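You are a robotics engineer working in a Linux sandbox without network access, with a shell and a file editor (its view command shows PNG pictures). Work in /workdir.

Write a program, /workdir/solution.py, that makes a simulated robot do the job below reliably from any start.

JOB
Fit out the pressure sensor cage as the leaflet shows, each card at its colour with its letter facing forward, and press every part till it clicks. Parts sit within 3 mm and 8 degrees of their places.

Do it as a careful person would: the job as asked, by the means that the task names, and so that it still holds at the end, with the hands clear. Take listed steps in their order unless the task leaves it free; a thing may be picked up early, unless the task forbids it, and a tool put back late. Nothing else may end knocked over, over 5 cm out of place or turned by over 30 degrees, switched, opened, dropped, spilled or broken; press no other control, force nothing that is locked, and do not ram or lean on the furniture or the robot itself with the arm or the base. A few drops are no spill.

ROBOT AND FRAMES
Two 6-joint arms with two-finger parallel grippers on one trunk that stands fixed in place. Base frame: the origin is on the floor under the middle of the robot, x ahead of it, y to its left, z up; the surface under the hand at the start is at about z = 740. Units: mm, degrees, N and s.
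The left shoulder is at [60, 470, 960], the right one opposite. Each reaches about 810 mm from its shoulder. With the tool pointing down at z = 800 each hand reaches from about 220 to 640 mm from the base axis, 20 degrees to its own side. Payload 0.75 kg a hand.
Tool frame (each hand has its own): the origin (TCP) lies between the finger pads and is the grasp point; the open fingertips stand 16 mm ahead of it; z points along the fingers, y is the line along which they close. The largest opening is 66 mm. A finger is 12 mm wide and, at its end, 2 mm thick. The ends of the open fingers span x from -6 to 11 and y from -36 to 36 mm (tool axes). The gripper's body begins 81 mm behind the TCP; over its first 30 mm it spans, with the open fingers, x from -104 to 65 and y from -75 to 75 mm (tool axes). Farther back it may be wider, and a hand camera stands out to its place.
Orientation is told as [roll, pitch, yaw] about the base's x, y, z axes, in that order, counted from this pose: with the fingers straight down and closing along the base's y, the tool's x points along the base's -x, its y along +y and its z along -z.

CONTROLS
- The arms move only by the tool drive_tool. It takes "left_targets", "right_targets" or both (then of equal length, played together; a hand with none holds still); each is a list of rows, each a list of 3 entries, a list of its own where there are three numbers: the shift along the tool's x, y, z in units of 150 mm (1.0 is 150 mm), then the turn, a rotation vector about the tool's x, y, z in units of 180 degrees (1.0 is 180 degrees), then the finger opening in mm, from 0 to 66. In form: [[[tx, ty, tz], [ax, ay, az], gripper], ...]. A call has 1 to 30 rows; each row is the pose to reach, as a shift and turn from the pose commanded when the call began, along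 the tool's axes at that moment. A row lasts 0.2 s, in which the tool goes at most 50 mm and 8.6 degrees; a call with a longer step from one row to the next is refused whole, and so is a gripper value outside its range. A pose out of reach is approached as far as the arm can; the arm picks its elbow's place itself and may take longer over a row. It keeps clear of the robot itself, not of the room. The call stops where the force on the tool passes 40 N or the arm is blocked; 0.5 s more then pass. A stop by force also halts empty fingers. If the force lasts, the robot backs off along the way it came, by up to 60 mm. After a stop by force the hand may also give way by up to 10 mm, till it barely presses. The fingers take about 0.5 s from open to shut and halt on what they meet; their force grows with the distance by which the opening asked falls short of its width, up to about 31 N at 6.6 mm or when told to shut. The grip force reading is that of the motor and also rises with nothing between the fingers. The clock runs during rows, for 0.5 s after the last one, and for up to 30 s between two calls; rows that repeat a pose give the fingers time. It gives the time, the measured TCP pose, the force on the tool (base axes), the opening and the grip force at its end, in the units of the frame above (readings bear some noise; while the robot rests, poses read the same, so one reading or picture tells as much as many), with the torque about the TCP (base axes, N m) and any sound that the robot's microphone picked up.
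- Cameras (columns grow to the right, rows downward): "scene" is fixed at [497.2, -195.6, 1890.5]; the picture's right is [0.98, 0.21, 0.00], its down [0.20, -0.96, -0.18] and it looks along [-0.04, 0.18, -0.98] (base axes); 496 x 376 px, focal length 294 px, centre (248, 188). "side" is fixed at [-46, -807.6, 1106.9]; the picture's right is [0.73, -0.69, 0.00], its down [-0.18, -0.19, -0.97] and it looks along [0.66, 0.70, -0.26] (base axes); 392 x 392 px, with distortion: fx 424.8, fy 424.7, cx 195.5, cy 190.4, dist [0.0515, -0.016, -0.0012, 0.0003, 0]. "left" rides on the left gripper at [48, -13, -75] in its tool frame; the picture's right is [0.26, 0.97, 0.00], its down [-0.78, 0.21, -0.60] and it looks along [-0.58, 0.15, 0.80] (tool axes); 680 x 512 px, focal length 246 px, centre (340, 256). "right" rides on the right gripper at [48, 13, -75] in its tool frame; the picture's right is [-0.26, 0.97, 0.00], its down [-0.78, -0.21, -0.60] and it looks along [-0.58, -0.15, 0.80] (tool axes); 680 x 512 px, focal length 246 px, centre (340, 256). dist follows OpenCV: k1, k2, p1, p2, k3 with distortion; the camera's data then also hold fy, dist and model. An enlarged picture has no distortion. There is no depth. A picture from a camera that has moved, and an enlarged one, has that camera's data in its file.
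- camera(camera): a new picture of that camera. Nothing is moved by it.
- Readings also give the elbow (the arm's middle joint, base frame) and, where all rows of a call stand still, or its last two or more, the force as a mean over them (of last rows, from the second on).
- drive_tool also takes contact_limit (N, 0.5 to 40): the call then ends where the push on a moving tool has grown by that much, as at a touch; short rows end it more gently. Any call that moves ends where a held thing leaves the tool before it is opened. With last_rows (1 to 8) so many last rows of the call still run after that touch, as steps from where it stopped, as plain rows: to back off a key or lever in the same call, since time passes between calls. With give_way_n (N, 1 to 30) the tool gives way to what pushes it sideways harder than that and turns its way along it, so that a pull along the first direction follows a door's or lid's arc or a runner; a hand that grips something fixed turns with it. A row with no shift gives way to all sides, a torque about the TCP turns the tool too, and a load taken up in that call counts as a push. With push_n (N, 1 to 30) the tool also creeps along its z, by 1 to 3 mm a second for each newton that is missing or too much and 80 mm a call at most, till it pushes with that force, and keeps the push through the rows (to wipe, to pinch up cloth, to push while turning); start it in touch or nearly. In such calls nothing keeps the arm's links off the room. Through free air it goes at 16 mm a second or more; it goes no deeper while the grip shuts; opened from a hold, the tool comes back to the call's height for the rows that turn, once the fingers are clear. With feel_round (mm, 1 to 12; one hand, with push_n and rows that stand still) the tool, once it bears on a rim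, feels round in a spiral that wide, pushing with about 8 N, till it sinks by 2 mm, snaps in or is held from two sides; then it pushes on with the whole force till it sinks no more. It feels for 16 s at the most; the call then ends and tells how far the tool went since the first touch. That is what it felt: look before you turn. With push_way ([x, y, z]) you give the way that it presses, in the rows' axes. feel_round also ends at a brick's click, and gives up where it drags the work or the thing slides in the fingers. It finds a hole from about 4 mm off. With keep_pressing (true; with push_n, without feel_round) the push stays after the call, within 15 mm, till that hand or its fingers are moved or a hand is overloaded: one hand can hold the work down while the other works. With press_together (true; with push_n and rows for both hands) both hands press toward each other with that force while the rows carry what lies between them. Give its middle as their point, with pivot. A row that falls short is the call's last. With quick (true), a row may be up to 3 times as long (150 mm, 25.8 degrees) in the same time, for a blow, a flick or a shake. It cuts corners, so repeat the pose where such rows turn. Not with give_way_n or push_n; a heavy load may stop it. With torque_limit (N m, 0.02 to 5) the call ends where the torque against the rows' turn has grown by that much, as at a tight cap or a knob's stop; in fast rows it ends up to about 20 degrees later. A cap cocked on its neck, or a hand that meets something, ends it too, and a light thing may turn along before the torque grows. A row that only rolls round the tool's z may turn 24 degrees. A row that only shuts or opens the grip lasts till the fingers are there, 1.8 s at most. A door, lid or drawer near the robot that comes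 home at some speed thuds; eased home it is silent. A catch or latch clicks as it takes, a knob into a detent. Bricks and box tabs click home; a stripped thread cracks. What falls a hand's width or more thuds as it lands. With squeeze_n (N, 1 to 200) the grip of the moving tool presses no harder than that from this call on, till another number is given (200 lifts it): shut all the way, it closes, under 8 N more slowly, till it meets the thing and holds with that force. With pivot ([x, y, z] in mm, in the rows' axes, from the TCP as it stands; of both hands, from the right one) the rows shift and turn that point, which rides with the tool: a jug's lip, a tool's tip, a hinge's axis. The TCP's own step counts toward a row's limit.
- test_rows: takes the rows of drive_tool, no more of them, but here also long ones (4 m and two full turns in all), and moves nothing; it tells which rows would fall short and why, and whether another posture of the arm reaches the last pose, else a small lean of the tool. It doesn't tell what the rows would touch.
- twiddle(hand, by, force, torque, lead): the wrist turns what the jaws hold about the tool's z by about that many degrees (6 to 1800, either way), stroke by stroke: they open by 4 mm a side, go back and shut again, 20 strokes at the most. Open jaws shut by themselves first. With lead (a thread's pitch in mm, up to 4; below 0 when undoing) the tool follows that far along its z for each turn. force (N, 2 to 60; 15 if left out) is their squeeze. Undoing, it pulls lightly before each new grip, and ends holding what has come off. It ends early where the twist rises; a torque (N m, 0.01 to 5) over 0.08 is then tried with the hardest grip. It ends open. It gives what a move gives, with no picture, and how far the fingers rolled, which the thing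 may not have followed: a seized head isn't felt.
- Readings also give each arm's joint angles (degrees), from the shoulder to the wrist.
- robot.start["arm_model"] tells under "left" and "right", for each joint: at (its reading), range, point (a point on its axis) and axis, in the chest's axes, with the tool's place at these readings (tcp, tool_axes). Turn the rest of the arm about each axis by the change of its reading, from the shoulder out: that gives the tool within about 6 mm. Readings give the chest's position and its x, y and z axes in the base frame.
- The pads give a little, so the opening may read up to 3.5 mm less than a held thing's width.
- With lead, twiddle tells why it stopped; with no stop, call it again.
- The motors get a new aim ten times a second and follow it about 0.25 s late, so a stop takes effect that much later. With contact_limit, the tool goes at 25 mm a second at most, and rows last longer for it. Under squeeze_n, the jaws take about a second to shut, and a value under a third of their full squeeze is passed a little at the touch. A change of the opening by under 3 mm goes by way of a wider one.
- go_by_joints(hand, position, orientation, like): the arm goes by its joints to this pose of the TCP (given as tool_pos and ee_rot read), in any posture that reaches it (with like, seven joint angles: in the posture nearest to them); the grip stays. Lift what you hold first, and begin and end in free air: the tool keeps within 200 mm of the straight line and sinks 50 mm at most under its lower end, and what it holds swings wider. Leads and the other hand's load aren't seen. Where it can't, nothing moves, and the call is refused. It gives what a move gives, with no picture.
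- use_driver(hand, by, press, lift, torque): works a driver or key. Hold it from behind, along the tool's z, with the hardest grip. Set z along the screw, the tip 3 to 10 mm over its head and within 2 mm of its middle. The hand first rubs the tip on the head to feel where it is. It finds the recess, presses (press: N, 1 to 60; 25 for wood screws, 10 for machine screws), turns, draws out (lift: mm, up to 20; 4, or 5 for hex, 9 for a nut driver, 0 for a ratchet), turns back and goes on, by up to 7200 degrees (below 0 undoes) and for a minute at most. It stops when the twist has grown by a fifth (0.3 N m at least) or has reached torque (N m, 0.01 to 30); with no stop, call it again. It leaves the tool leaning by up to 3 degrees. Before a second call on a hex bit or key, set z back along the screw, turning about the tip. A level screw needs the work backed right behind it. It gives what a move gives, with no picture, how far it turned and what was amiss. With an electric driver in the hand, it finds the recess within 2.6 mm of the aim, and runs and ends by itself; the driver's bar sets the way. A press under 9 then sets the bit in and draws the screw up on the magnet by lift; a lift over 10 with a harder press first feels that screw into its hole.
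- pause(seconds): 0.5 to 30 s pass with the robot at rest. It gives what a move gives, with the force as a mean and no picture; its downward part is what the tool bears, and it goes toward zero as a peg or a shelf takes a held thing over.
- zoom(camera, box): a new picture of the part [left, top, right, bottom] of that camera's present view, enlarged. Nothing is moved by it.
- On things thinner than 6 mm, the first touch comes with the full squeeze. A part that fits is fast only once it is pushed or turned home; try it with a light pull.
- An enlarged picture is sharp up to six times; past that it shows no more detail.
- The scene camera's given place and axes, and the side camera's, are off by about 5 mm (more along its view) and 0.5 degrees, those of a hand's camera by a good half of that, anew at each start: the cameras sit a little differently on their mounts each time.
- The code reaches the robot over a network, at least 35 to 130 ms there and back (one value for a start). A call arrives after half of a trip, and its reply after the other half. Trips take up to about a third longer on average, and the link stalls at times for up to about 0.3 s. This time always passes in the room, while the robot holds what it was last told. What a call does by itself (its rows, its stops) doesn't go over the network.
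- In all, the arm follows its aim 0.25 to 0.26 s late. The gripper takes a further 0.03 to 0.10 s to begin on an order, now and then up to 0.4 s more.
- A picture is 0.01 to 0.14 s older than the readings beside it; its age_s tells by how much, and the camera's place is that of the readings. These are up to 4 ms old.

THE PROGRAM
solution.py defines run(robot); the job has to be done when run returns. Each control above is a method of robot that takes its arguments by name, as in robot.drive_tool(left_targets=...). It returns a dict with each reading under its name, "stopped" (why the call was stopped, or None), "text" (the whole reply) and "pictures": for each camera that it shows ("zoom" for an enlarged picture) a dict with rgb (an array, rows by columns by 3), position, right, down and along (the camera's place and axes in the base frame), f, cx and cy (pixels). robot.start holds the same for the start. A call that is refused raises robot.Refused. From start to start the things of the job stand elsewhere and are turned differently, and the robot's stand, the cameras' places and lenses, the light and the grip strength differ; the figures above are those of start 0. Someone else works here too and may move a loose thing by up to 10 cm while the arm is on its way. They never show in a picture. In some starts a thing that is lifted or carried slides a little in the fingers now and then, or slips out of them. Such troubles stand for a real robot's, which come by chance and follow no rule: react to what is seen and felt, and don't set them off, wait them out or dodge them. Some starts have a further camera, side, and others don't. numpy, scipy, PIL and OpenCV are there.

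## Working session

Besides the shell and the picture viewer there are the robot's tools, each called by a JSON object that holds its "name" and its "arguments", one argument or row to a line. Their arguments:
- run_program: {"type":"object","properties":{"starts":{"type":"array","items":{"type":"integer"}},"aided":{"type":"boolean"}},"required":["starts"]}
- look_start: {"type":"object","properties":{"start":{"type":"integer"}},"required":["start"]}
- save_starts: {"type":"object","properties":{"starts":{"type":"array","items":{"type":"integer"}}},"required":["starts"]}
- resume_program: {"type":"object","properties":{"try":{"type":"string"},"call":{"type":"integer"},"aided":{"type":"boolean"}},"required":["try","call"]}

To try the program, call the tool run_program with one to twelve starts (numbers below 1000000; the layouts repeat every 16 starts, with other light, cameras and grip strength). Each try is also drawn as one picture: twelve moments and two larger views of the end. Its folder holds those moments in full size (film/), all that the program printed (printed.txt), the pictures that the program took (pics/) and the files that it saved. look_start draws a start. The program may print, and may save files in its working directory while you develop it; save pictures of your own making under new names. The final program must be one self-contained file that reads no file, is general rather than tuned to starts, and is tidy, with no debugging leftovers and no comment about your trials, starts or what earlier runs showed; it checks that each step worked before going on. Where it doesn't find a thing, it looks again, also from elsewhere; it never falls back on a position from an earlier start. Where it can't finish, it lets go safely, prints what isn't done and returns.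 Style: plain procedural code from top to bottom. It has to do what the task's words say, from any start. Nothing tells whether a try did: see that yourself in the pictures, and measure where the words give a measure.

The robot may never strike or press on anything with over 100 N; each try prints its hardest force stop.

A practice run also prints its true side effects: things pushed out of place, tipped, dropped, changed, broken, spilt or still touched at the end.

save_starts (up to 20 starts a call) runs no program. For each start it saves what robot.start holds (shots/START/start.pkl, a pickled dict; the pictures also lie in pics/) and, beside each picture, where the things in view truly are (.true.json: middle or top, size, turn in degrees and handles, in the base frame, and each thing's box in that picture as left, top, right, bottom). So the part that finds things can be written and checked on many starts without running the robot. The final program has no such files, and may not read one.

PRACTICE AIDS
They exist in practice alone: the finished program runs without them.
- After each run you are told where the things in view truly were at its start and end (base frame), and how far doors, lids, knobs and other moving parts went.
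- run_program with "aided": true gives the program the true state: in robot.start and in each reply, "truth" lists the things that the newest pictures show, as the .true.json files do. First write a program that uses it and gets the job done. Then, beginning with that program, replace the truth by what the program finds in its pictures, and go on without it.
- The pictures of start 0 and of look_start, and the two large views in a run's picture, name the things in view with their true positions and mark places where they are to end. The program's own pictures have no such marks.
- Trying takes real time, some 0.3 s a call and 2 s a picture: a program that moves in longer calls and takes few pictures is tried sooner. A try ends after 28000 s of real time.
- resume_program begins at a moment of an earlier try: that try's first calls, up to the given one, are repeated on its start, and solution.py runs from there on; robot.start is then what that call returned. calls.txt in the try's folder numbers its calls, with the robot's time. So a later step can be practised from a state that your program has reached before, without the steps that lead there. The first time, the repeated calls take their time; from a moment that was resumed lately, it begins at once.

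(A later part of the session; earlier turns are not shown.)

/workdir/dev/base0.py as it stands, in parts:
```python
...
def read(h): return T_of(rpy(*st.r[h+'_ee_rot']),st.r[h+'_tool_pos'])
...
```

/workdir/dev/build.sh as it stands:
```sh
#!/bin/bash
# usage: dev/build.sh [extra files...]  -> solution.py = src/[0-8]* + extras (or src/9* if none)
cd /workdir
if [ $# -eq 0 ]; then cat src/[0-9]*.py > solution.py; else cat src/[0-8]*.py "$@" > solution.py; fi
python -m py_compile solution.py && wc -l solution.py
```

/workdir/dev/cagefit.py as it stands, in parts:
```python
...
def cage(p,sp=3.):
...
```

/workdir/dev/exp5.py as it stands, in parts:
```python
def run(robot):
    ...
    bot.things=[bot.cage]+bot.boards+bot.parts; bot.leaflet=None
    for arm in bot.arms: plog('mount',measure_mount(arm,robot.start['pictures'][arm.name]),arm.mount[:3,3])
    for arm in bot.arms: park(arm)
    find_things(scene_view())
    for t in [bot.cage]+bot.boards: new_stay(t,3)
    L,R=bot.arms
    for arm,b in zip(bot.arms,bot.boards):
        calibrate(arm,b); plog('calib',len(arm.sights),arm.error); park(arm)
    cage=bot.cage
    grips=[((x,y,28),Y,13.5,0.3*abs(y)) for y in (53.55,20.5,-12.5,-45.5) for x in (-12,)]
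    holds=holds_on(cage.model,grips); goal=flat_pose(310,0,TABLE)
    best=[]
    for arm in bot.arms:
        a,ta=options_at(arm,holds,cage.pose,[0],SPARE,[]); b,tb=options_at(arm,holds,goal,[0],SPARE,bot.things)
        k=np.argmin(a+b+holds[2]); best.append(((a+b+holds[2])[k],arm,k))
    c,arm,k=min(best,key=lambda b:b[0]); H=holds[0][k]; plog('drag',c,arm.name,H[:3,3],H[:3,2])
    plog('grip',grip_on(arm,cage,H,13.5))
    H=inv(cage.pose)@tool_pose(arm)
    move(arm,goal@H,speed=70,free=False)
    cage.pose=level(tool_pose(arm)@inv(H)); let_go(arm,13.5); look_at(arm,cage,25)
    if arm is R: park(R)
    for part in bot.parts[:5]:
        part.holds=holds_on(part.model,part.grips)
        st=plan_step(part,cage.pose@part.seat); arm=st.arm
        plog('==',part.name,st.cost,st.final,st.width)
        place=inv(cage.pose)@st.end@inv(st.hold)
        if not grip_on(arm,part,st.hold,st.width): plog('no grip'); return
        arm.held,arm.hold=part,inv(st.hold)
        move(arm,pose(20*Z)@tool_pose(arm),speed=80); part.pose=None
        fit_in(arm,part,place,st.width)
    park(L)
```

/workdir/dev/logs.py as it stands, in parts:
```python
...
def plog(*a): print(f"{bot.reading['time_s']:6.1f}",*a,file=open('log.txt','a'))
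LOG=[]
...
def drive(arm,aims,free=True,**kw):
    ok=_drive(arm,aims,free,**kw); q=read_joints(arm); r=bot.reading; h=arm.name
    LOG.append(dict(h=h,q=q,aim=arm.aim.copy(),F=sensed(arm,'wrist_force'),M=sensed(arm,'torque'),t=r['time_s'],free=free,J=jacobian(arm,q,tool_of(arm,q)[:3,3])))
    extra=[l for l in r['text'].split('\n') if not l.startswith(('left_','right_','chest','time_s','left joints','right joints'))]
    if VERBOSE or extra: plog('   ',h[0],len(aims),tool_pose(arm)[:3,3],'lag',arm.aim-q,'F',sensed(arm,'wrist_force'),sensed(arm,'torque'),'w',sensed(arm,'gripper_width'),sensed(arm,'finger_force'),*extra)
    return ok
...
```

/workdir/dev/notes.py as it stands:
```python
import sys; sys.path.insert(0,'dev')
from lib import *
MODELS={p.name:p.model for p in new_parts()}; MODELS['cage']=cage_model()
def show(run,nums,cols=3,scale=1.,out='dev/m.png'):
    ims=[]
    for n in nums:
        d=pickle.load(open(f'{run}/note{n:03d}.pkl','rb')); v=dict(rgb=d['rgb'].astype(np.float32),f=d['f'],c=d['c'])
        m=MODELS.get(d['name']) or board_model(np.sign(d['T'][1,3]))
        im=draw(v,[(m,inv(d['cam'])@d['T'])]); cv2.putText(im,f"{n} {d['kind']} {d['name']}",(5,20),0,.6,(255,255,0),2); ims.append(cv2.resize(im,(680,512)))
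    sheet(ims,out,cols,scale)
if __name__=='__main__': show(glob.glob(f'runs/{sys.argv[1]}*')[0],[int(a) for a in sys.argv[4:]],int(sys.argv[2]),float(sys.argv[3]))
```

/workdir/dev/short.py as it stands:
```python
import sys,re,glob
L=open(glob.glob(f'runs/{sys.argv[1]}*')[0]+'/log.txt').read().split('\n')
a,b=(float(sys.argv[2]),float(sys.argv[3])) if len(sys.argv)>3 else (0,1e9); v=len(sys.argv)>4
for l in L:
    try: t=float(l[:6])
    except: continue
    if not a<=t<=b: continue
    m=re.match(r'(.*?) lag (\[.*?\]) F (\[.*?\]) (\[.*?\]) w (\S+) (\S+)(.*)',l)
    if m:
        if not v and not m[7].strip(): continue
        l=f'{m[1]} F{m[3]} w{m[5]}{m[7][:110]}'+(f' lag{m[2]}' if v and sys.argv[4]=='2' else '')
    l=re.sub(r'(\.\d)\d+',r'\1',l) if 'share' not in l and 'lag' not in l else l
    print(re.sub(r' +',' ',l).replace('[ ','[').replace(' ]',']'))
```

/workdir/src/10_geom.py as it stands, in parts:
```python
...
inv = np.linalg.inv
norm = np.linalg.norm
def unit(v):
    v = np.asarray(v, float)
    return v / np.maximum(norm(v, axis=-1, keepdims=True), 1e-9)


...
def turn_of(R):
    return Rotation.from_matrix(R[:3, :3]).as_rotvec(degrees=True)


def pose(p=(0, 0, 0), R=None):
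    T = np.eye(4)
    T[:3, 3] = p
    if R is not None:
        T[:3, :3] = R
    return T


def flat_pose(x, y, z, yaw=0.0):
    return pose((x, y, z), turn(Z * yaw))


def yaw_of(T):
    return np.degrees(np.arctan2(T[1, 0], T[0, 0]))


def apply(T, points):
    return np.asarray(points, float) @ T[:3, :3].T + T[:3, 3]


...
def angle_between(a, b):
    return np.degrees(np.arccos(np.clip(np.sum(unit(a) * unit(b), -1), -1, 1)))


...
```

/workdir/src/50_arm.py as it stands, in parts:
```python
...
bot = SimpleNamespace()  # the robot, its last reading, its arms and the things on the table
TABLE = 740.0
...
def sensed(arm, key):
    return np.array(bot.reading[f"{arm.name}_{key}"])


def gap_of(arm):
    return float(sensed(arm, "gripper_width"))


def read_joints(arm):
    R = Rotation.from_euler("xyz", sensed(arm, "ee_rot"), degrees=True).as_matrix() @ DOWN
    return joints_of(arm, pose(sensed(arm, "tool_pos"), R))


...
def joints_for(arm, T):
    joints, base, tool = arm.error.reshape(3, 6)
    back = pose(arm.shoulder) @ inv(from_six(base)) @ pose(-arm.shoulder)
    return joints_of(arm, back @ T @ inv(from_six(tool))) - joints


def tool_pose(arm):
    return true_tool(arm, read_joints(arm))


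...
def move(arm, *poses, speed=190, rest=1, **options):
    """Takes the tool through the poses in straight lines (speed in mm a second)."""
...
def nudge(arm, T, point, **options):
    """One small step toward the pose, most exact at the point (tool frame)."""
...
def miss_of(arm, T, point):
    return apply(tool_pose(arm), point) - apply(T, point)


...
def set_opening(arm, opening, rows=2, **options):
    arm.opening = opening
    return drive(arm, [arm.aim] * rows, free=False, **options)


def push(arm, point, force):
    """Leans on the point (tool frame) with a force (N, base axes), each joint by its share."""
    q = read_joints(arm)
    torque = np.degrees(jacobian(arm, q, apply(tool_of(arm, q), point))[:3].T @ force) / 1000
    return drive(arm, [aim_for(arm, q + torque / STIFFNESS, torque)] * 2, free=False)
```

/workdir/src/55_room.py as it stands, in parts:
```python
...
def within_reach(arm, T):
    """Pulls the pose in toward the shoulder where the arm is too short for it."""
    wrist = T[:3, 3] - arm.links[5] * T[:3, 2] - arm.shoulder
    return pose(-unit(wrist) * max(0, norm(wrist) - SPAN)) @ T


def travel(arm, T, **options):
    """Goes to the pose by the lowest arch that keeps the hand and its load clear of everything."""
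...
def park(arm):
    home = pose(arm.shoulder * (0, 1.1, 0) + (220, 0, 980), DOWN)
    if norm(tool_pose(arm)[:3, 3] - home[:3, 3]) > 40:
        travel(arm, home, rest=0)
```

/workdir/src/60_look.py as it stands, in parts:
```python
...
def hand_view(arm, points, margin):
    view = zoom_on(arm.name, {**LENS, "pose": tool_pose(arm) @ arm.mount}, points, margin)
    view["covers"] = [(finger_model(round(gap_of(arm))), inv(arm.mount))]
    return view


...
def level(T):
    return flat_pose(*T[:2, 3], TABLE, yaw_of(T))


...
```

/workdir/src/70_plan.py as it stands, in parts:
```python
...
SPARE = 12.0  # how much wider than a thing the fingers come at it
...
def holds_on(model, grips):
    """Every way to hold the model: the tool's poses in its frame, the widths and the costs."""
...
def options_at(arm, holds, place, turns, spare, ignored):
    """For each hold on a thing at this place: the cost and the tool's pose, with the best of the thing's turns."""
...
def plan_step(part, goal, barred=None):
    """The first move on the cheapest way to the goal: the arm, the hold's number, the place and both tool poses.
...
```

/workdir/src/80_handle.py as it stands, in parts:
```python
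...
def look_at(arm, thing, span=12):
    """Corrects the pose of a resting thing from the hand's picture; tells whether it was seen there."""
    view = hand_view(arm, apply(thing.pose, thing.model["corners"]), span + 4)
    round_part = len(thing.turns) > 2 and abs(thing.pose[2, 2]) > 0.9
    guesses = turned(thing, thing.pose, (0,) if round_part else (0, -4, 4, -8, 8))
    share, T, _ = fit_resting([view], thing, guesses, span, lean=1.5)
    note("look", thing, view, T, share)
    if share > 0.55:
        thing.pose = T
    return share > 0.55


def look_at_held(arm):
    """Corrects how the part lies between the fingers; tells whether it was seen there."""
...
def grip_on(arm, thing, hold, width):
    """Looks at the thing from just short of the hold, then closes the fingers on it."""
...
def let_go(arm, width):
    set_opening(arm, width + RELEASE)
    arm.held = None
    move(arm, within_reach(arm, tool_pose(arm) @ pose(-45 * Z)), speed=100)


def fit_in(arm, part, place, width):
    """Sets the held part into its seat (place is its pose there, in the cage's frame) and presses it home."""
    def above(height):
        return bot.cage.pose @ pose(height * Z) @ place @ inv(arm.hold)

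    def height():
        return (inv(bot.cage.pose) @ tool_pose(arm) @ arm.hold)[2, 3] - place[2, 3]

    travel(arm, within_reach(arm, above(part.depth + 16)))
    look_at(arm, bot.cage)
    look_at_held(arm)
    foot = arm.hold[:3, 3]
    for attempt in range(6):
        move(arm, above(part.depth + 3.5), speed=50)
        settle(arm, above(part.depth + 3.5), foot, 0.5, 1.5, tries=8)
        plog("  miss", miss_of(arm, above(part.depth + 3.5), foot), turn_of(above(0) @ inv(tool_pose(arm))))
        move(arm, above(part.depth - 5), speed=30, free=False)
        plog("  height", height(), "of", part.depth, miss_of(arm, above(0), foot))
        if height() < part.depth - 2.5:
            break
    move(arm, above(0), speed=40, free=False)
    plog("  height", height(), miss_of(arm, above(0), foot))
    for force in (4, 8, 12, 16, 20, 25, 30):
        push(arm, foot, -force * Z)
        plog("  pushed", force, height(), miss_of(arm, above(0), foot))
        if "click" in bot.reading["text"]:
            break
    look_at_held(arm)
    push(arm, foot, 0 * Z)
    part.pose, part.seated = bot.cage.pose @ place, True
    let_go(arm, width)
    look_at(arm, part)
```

```bash
cd /workdir && python dev/short.py 016 174.2 400 | grep -v -E "look|==" | cut -c1-170; python dev/short.py 016 77 93 2 | cut -c1-150; python dev/notes.py 016 3 0.8 2 3 4 5 8 9
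```

```text
 182.1 miss [-0.0 -0.2 0.0] [0.1 0.0 -0.0]
 183.3 height 20.6 of 20.7 [0.6 -2.3 20.6]
 185.0 miss [0.2 0.0 -0.4] [-0.1 0.0 -0.0]
 186.1 height 21.9 of 20.7 [1.9 -2.7 21.9]
 188.6 miss [0.1 -0.4 1.3] [0.0 0.0 -0.0]
 189.8 height 17.7 of 20.7 [-0.4 0.1 17.7]
 191.1 height 6.8 [-0.2 -0.1 6.8]
 192.1 pushed 4 6.0 [-0.1 -0.1 6.]
 193.1 pushed 8 5.1 [-0.2 -0.3 5.1]
 194.0 pushed 12 1.8 [-0.2 0. 1.8]
 195.0 l 2 [360.5 64.4 820.2] F[4.1 -4.4 18.3] w16.9 heard: snap
 195.0 pushed 16 0.2 [0.1 -0.0 0.2]
 195.9 pushed 20 0.1 [0.3 -0.0 0.1]
 196.9 pushed 25 -0.0 [0.9 -0.4 -0.0]
 197.9 pushed 30 -0.1 [1.0 -0.4 -0.1]
 197.9 #10 held yellow card share 0.94 moved [-1.24 0.35 0.47 0.47 1.23 0.33] at [350.03 61.46 754.3]
 217.6 #14 held green card share 0.94 moved [1.51 -0.21 0.88 -0.58 -0.31 0.31] at [363.84 25.74 804.]
 222.6 miss [-0.4 -0.1 -0.2] [0.1 0.1 0.2]
 223.8 height 15.9 of 20.7 [-0.8 0.0 15.9]
 224.9 height 6.2 [-0.1 -0.6 6.2]
 225.9 pushed 4 5.7 [-0.0 -0.6 5.7]
 226.8 pushed 8 5.0 [0.0 -0.8 5.0]
 227.8 l 2 [367.2 29.8 822.7] F[-1.2 0.6 12.6] w17.1 heard: snap
 227.8 pushed 12 0.5 [-0.0 -0.4 0.5]
 228.8 pushed 16 0.3 [0.0 -0.5 0.3]
 229.7 pushed 20 0.1 [-0.1 -0.3 0.1]
 230.8 pushed 25 0.0 [-0.2 -0.2 0.0]
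 231.7 pushed 30 -0.0 [0.0 -0.4 -0.0]
 231.7 #15 held green card share 0.83 moved [-0.09 0.25 0.19 0.25 0.03 -0.09] at [357.39 29.19 754.2]
 251.3 #19 held blue card share 0.93 moved [0.24 -0.21 0.47 -0.38 -0.04 0.12] at [368.49 -9.45 801.61]
 259.3 miss [-0.2 0.5 0.4] [0.1 0.0 -0.0]
 260.4 height 15.2 of 20.7 [-0.5 -0.3 15.2]
 261.6 height 6.5 [-0.3 -1.0 6.5]
 262.7 pushed 4 6.3 [-0.3 -0.9 6.3]
 263.6 pushed 8 2.6 [-0.1 -0.4 2.6]
 264.7 l 2 [374.7 -1.4 819.9] F[0.3 -1.8 12.7] w17.0 heard: snap
 264.7 pushed 12 0.2 [-0.1 -0.5 0.2]
 265.6 pushed 16 0.0 [-0.0 -0.6 0.0]
 266.6 pushed 20 0.0 [-0.0 -0.5 0.0]
 267.6 pushed 25 -0.0 [0.0 -0.4 -0.0]
 268.6 l 2 [374.3 -1.1 819.8] F[-2.3 3.5 -2.6] w17.0 stops so far: 1, the hardest at 42 N stopped in row 2 (left hand): the force on the tool passed its limit at 
 268.6 pushed 30 0.1 [-0.0 -0.5 0.1]
 268.6 #20 held blue card share 0.77 moved [-0.85 -0.02 0.36 0.04 0.83 -0.11] at [363.67 -3.19 754.57]
 269.7 l 2 [374.3 -1.1 819.8] F[-1.5 3.6 -1.5] w17.0 stops so far: 1, the hardest at 42 N
 270.8 l 2 [375.0 -2.1 819.4] F[1.9 -2.5 0.3] w24.8 stops so far: 1, the hardest at 42 N
 272.2 l 4 [373.3 0.5 856.1] F[0.3 0.8 -2.] w24.8 stops so far: 1, the hardest at 42 N
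 278.7 l 26 [605.7 287.3 860.4] F[0.6 -0.3 0.7] w56.0 stops so far: 1, the hardest at 42 N
 280.0 l 3 [606. 279.9 829.9] F[0. 0.8 0.7] w56.0 stops so far: 1, the hardest at 42 N
 280.8 l 1 [606.7 281.9 829.1] F[1.6 -0.2 0.1] w56.0 stops so far: 1, the hardest at 42 N
 281.9 l 3 [604.8 277.6 812.6] F[-1.4 0.8 1.3] w56.0 stops so far: 1, the hardest at 42 N
 282.7 l 1 [606.4 278.9 811.8] F[5.5 -2.3 -1.] w56.0 stops so far: 1, the hardest at 42 N
 283.4 l 1 [606.1 281.0 811.0] F[5. -1.8 -1.1] w56.0 stops so far: 1, the hardest at 42 N
 284.2 l 1 [607.1 280.6 813.8] F[1.8 -0.6 -0.6] w56.0 stops so far: 1, the hardest at 42 N
 285.0 l 1 [607.2 277.8 813.7] F[1.1 -0.5 -0.7] w56.0 stops so far: 1, the hardest at 42 N
 286.5 l 4 [607.0 277.6 813.8] F[2.7 -0.5 1.4] w43.1 stops so far: 1, the hardest at 42 N
 287.8 l 3 [603.4 279.0 829.8] F[-1.5 0.5 -1.9] w43.1 stops so far: 1, the hardest at 42 N
 291.8 l 17 [386.4 -41.3 865.1] F[-0.6 -0.2 0.9] w43.1 stops so far: 1, the hardest at 42 N
 291.8 #24 held black card share 0.92 moved [-0.66 1.6 -0.78 0.19 0.72 0.05] at [375.22 -41.42 799.74]
 293.6 l 4 [385.8 -40.2 844.6] F[0.1 0.2 0.4] w43.1 stops so far: 1, the hardest at 42 N
 294.3 l 1 [384.5 -38.5 841.8] F[2. -2.1 -0.2] w43.1 stops so far: 1, the hardest at 42 N
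 295.1 l 1 [384.7 -39.2 841.4] F[3.8 -5.7 -1.7] w43.1 stops so far: 1, the hardest at 42 N
 295.9 l 1 [384.6 -39.3 841.7] F[3.3 -4.4 -1.8] w43.1 stops so far: 1, the hardest at 42 N
 296.6 l 1 [384.3 -39.0 844.5] F[3.2 -5.4 -2.3] w43.1 stops so far: 1, the hardest at 42 N
 297.6 l 1 [383.8 -38.6 844.1] F[-1.1 1.7 -0.3] w43.1 stops so far: 1, the hardest at 42 N
 298.3 l 1 [383.8 -40.2 845.5] F[-3. 5.6 -0.8] w43.1 stops so far: 1, the hardest at 42 N
 299.1 l 1 [383.9 -40.4 845.3] F[-0.9 1.9 0.4] w43.1 stops so far: 1, the hardest at 42 N
 299.8 l 1 [384.4 -40.9 845.3] F[0.4 -0.9 0.7] w43.1 stops so far: 1, the hardest at 42 N
 299.8 miss [0.6 -1.3 1.6] [0.0 0.0 0.3]
 301.0 l 3 [383.5 -39.2 834.6] F[-0.5 -0.6 1.5] w43.1 stops so far: 1, the hardest at 42 N
 301.0 height 15.2 of 20.7 [-0.2 0.1 15.2]
 302.1 l 3 [383.7 -39.2 826.3] F[-2.3 5. 7.7] w43.1 stops so far: 1, the hardest at 42 N
 302.1 height 6.9 [-0.0 0.1 6.9]
 303.1 l 2 [383.5 -39.4 825.2] F[2.7 -3.7 10.3] w43.1 stops so far: 1, the hardest at 42 N
 303.1 pushed 4 5.8 [-0.1 -0.2 5.8]
 304.1 l 2 [383.5 -38.8 822.7] F[1.9 -4.2 9.4] w43.1 stops so far: 1, the hardest at 42 N
 304.1 pushed 8 3.3 [-0.0 0.1 3.3]
 305.0 l 2 [383.5 -38.8 820.0] F[1.7 -5.1 14.4] w43.1 heard: snap stops so far: 1, the hardest at 42 N
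 305.0 pushed 12 0.6 [0.1 0.1 0.6]
 306.0 l 2 [383.5 -38.5 819.9] F[5.4 -6. 20.3] w43.1 stops so far: 1, the hardest at 42 N
 306.0 pushed 16 0.4 [0.2 0.1 0.4]
 306.9 l 2 [383.5 -37.9 820.] F[4.1 -7.1 25.2] w43.5 stops so far: 1, the hardest at 42 N
 306.9 pushed 20 0.4 [0.5 0.3 0.4]
 307.9 l 2 [383.5 -37.6 819.7] F[5.8 -10.5 31.1] w43.5 stops so far: 1, the hardest at 42 N
 307.9 pushed 25 0.1 [1.0 0.2 0.1]
 308.8 l 2 [383.8 -38.0 819.1] F[6.2 -12.4 38.3] w43.6 stops so far: 1, the hardest at 42 N
 308.8 pushed 30 -0.4 [1.6 -0.5 -0.4]
 308.8 #25 held black card share 0.58 moved [-0.98 0.71 0.8 0.9 1.04 0.36] at [372.92 -38.76 754.32]
 310.1 l 2 [383.4 -38.1 819.4] F[-2. 0.4 -1.9] w43.6 stops so far: 1, the hardest at 42 N
 311.2 l 2 [384.0 -37.0 818.9] F[-0.9 0.3 -1.1] w51.2 stops so far: 1, the hardest at 42 N
 312.6 l 4 [379.2 -26.1 858.3] F[2.6 -3.6 -1.] w51.2 stops so far: 1, the hardest at 42 N
 316.5 l 16 [213.8 515.7 976.5] F[-0.6 -0.2 -1.4] w51.2 stops so far: 1, the hardest at 42 N
 77.1 l 17 [559.69 113.26 816.01] F[-2.6 1.2 0.3] w25.8 lag[0.13 0.02 0.54 0.93 -0.71 -0.6]
 77.1 #0 look cage share 0.89 moved [-1.03 -0.29 -0.03 -0.1 0.22 -0.25] at [587.81 59.71 739.91]
 78.6 l 3 [566.57 111.93 790.86] F[-5.9 3.7 0.5] w25.8 lag[0.56 0.33 -0.54 0.56 -0.44 0.15]
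 79.4 l 1 [570.24 110.16 793.9] F[-1.8 1.1 0.2] w25.8 lag[0.62 -0.44 0.29 0.51 -0.61 0.26]
 80.2 l 1 [568.37 114.59 788.53] F[-4.6 4.6 0.6] w25.8 lag[0.42 -0.32 0.6 0.63 -0.71 0.01]
 81.2 l 1 [570.74 111.4 791.36] F[-1.4 0.3 -1.8] w25.8 lag[-0.09 -1.65 0.6 0.65 -0.65 0.04]
 82.3 l 3 [574.38 112.6 778.03] F[-5.6 3.3 1.] w25.8 lag[0.28 -0.28 0.57 0.85 -0.58 -0.14]
 83.4 l 1 [573.6 112.91 777.83] F[-1.8 2. 0.7] w25.8 lag[-0.24 -0.28 1.12 0.74 -0.64 -0.61]
 84.2 l 1 [573.59 112.6 776.92] F[-1.3 0.6 1.2] w25.8 lag[-0.27 -0.23 0.97 0.84 -0.76 -0.79]
 85.7 l 4 [573.79 112.5 776.83] F[-0.8 0.8 4.] w13.4 lag[-0.25 -0.26 0.99 0.73 -0.7 -0.63]
 85.7 grip True
 90.5 l 21 [332.07 75.51 776.97] F[9.9 2.9 -2.6] w15.0 lag[-4.43 -1.2 0.32 -1.08 -0.4 0.91]
 91.6 l 2 [326.24 70.47 779.89] F[8.8 3.5 -2.3] w21.4 lag[-3.58 -0.83 0.3 -0.89 -0.37 0.45]
 93.0 l 4 [314.19 69.77 826.05] F[0.6 -2.7 -0.7] w19.9 lag[-0.01 -0.98 0.58 -0.36 -0.32 0.73]
 93.0 #1 look cage share 0.90 moved [3.3 0.27 0.18 0.09 0.06 7.67] at [350.61 23.31 740.18]
 93.0 == red card 1.0 True 18
```

View /workdir/dev/m.png

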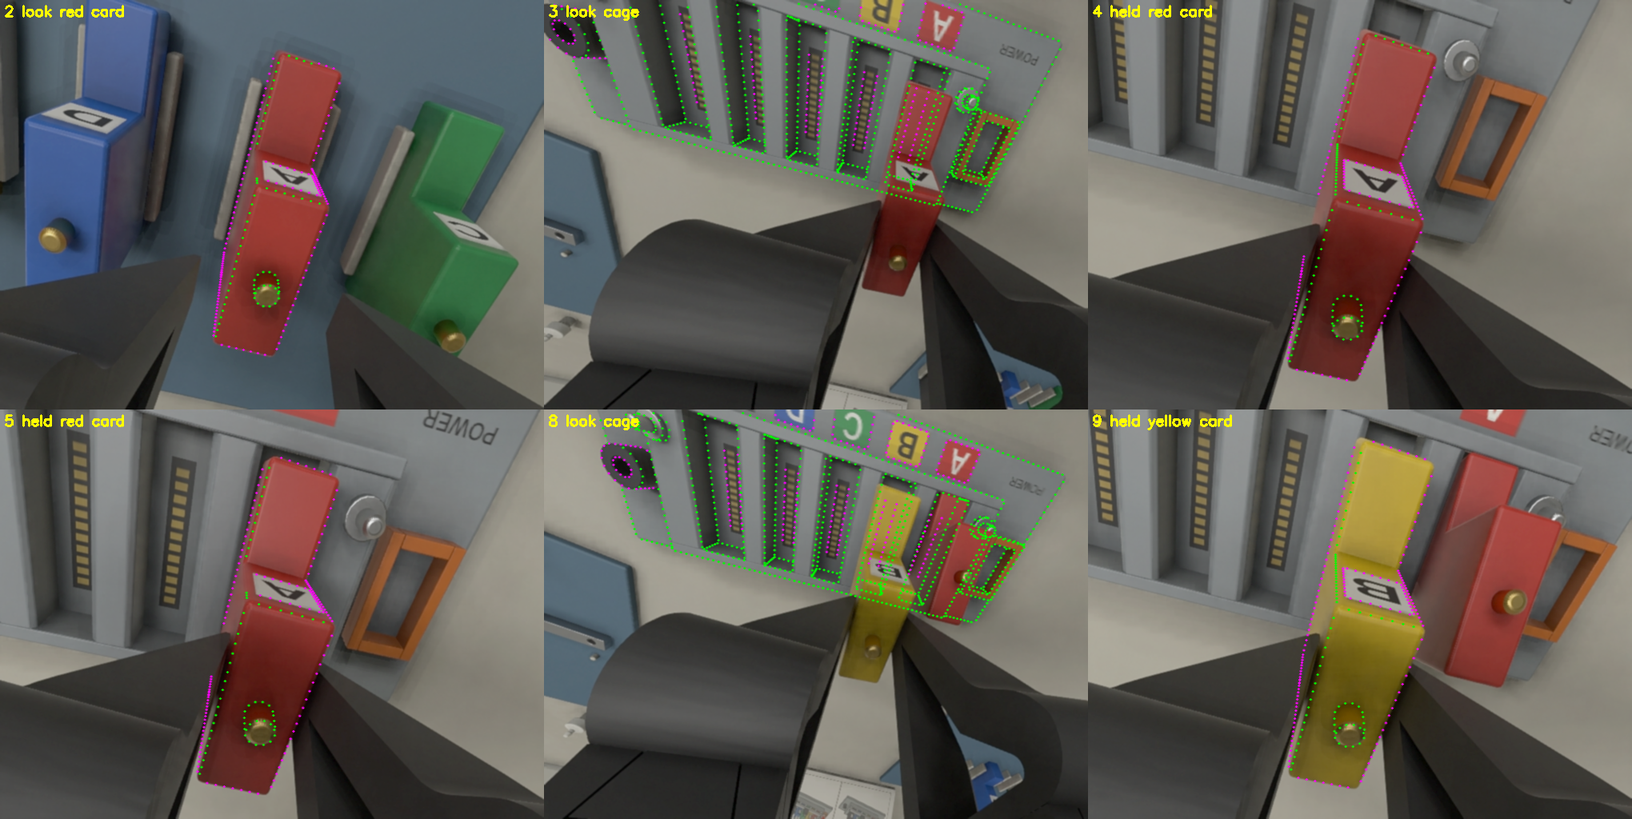

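```bash
cd /workdir
python - <<'E'
s=open('src/80_handle.py').read()
s=s[:s.index("def fit_in")]
s=s.replace('''    view = hand_view(arm, apply(thing.pose, thing.model["corners"]), span + 4)
''','''    view = hand_view(arm, apply(thing.pose, thing.model["corners"]), span + 4)
    if arm.held is not None:
        view["covers"].append((arm.held.model, inv(arm.mount) @ arm.hold))
''')
open('src/80_handle.py','w').write(s)
s=open('dev/logs.py').read()
s=s.replace("'right joints'","'right joints','stops so far'")
open('dev/logs.py','w').write(s)
s=open('dev/exp5.py').read()
head=s[:s.index("    cage=bot.cage\n")]
open('dev/exp6.py','w').write('''
def fit_in(arm, part, place, width):
    def above(height):
        return bot.cage.pose @ pose(height * Z) @ place @ inv(arm.hold)
    def state():
        m=miss_of(arm, above(part.depth), foot); r=unit((above(0)[:3,3]-arm.shoulder)*(1,1,0))
        return np.array([m@r, m@np.cross(Z,r), m[2], turn_of(tool_pose(arm)@inv(above(0)))[2]])
    travel(arm, within_reach(arm, above(part.depth + 12)))
    look_at_held(arm)
    look_at(arm, bot.cage)
    foot = arm.hold[:3, 3]
    entered=0
    for attempt in range(16):
        move(arm, above(part.depth + 2.5), speed=60, rest=0)
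        n=0
        for n in range(4):
            a=state()
            if norm(a[:2])<0.9 and 0.3<a[2]<5 and (part.name!='lock bar' or abs(a[3])<.3): break
            nudge(arm, above(part.depth + 2.5), foot)
        a=state()
        nudge(arm, above(part.depth - 2.5), foot, free=False); b=state()
        push(arm, foot, -5*Z); c=state()
        ok=c[2]<-2.5
        plog('  TRY',part.name[:6],n,a,b,c,'IN' if ok else '--'); STAT.append((part.name,arm.name,n,a,b,c))
        entered+=ok
        if ok and (entered>=3 or attempt>9 or 'snap' in bot.reading['text']): break
    if ok:
        if c[2]+part.depth>7: move(arm, above(3), speed=40, free=False)
        for force in (6, 9, 12, 15, 18, 22):
            if "snap" in bot.reading["text"]: break
            push(arm, foot, -force * Z)
            plog("  pushed", force, state()+(0,0,part.depth,0), sensed(arm,'wrist_force'))
        push(arm, foot, 0 * Z)
        look_at_held(arm)
    part.pose, part.seated = bot.cage.pose @ place, True
    let_go(arm, width)
    look_at(arm, part)
STAT=[]
def put_down(arm,part,place,width):
    goal=place@inv(arm.hold)
    travel(arm,within_reach(arm,pose(14*Z)@goal)); look_at_held(arm); goal=place@inv(arm.hold)
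    move(arm,pose(4*Z)@goal,speed=60); move(arm,pose(-3*Z)@goal,speed=30,free=False)
    part.pose=tool_pose(arm)@arm.hold; plog('put',part.pose[:3,3],sensed(arm,'wrist_force'))
    part.pose=pose((part.pose[:3,3]-place[:3,3])*(1,1,0))@place
    let_go(arm,width); look_at(arm,part)
def use(arm):
    for other in bot.arms:
        if other is not arm: park(other)
'''+head+'''    cage=bot.cage
    grips=[((x,y,28),Y,13.5,0.3*abs(y)) for y in (53.55,20.5,-12.5,-45.5) for x in (-12,5)]
    holds=holds_on(cage.model,grips); goal=flat_pose(310,0,TABLE)
    for _ in range(3):
        if norm((cage.pose-goal)[:2,3])<15 and abs(yaw_of(cage.pose))<5: break
        best=[]
        for arm in bot.arms:
            a,ta=options_at(arm,holds,cage.pose,[0],SPARE,[]); b,tb=options_at(arm,holds,goal,[0],SPARE,bot.things)
            k=np.argmin(a+b+holds[2]); best.append(((a+b+holds[2])[k],arm,k))
        c,arm,k=min(best,key=lambda b:b[0]); H=holds[0][k]; plog('drag',c,arm.name,H[:3,3],H[:3,2]); use(arm)
        plog('grip',grip_on(arm,cage,H,13.5))
        H=inv(cage.pose)@tool_pose(arm)
        move(arm,goal@H,speed=70,free=False)
        for _ in range(3):
            change=joints_for(arm,goal@H)-read_joints(arm); plog('left',miss_of(arm,goal@H,0*Z),sensed(arm,'wrist_force'))
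            if norm(miss_of(arm,goal@H,0*Z))<5: break
            drive(arm,list(np.linspace(arm.aim,arm.aim+change,4)[1:]),free=False)
        push(arm,0*Z,0*Z)
        cage.pose=level(tool_pose(arm)@inv(H)); let_go(arm,13.5); look_at(arm,cage,25)
    for part in bot.parts:
        part.holds=holds_on(part.model,part.grips)
        for _ in range(3):
            st=plan_step(part,cage.pose@part.seat); arm=st.arm; use(arm)
            plog('==',part.name,st.cost,st.final,st.width,arm.name,angle_between(st.start[:3,2],-Z),angle_between(st.end[:3,2],-Z))
            place=st.end@inv(st.hold)
            if not grip_on(arm,part,inv(part.pose)@st.start,st.width):
                plog('no grip',gap_of(arm)); set_opening(arm,st.width+SPARE); move(arm,tool_pose(arm)@pose(-40*Z)); break
            arm.held,arm.hold=part,inv(st.hold)
            move(arm,pose(20*Z)@tool_pose(arm),speed=80); part.pose=None
            if st.final: fit_in(arm,part,inv(cage.pose)@place,st.width); break
            put_down(arm,part,place,st.width)
        pickle.dump((STAT,LOG),open('stat.pkl','wb'))
    use(None)
''')
E
dev/build.sh dev/logs.py dev/exp6.py
```

```text
1361 solution.py
```

{"name": "run_program", "arguments": {
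  "starts": [3,8]
}}

```text
start 3: the program ran to its end; ended at 831 s after 740 calls; force stops 0; side effects: none; picture: runs/017_start3/film.png
truly, at the start (base frame, mm): sensor cage middle [580.0, 55.0, 766.0], turned -86.0 degrees; red sensor card middle [579.0, 426.0, 785.0], turned -88.0 degrees; yellow sensor card middle [584.0, 326.0, 785.0], turned -88.0 degrees; green sensor card middle [577.0, 476.0, 785.0], turned -88.0 degrees; blue sensor card middle [582.0, 376.0, 785.0], turned -88.0 degrees; black controller card middle [586.0, 274.0, 781.0], turned -88.0 degrees; lock bar middle [548.0, -246.0, 765.0], turned -92.0 degrees; line filter middle [462.0, -194.0, 765.0], turned -9.0 degrees; line filter middle [480.0, -245.0, 765.0], turned -76.0 degrees; line filter middle [518.0, -412.0, 750.0], turned -169.0 degrees; line filter middle [733.0, -199.0, 757.0], turned 143.0 degrees; terminal block middle [469.0, -366.0, 766.0], turned 103.0 degrees; fuse carrier middle [696.0, -352.0, 765.0], turned 31.0 degrees; parts board middle [578.0, -250.0, 753.0], turned -90.0 degrees
truly, at the end (base frame, mm): sensor cage middle [296.0, -4.0, 766.0], turned -83.0 degrees; red sensor card middle [293.0, 66.0, 791.0], turned -83.0 degrees; yellow sensor card middle [297.0, 33.0, 791.0], turned -83.0 degrees; green sensor card middle [301.0, 1.0, 791.0], turned -83.0 degrees; blue sensor card middle [306.0, -32.0, 791.0], turned -83.0 degrees; black controller card middle [310.0, -69.0, 787.0], turned -83.0 degrees; lock bar middle [278.0, -6.0, 797.0], turned 97.0 degrees; line filter middle [422.0, -199.0, 751.0], turned -93.0 degrees; line filter middle [305.0, 68.0, 837.0], turned -47.0 degrees; line filter middle [332.0,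 -46.0, 825.0], turned 0.0 degrees; line filter middle [189.0, -35.0, 751.0], turned -171.0 degrees; terminal block middle [408.0, 11.0, 748.0], turned -91.0 degrees; fuse carrier middle [759.0, -366.0, 757.0], turned 67.0 degrees; parts board middle [572.0, 376.0, 750.0], turned -88.0 degrees

start 8: the program crashed; ended at 468 s after 390 calls; force stops 0; side effects: none; picture: runs/017_start8/film.png
truly, at the start (base frame, mm): sensor cage middle [584.0, 46.0, 766.0], turned -93.0 degrees; red sensor card middle [588.0, 420.0, 785.0], turned -90.0 degrees; yellow sensor card middle [588.0, 320.0, 785.0], turned -90.0 degrees; green sensor card middle [588.0, 470.0, 785.0], turned -90.0 degrees; blue sensor card middle [588.0, 370.0, 785.0], turned -90.0 degrees; black controller card middle [667.0, 269.0, 781.0], turned 75.0 degrees; lock bar middle [729.0, -272.0, 762.0], turned -58.0 degrees; line filter middle [533.0, -362.0, 765.0], turned 100.0 degrees; line filter middle [654.0, -428.0, 757.0], turned 122.0 degrees; line filter middle [553.0, -437.0, 757.0], turned 113.0 degrees; line filter middle [413.0, -231.0, 757.0], turned -143.0 degrees; terminal block middle [512.0, -229.0, 766.0], turned -139.0 degrees; fuse carrier middle [611.0, -374.0, 765.0], turned 97.0 degrees; parts board middle [578.0, -250.0, 753.0], turned -90.0 degrees
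truly, at the end (base frame, mm): sensor cage middle [304.0, -10.0, 766.0], turned -88.0 degrees; red sensor card middle [307.0, 60.0, 792.0], turned -88.0 degrees; yellow sensor card middle [308.0, 27.0, 791.0], turned -88.0 degrees; green sensor card middle [309.0, -6.0, 791.0], turned -88.0 degrees; blue sensor card middle [310.0, -39.0, 791.0], turned -89.0 degrees; black controller card middle [306.0, -76.0, 796.0], turned -88.0 degrees; lock bar middle [729.0, -272.0, 762.0], turned -58.0 degrees; line filter middle [319.0, 60.0, 838.0], turned 122.0 degrees; line filter middle [654.0, -428.0, 757.0], turned 122.0 degrees; line filter middle [553.0, -437.0, 757.0], turned 113.0 degrees; line filter middle [320.0, 27.0, 837.0], turned -126.0 degrees; terminal block middle [512.0, -229.0, 766.0], turned -139.0 degrees; fuse carrier middle [611.0, -374.0, 765.0], turned 97.0 degrees; parts board middle [578.0, -250.0, 753.0], turned -90.0 degrees; leaflet middle [818.0, 60.0, 873.0], turned -90.0 degrees
Traceback (most recent call last):
  File "solution.py", line 1351, in run
    st=plan_step(part,cage.pose@part.seat); arm=st.arm; use(arm)
                                                ^^^^^^
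AttributeError: 'NoneType' object has no attribute 'arm'
```

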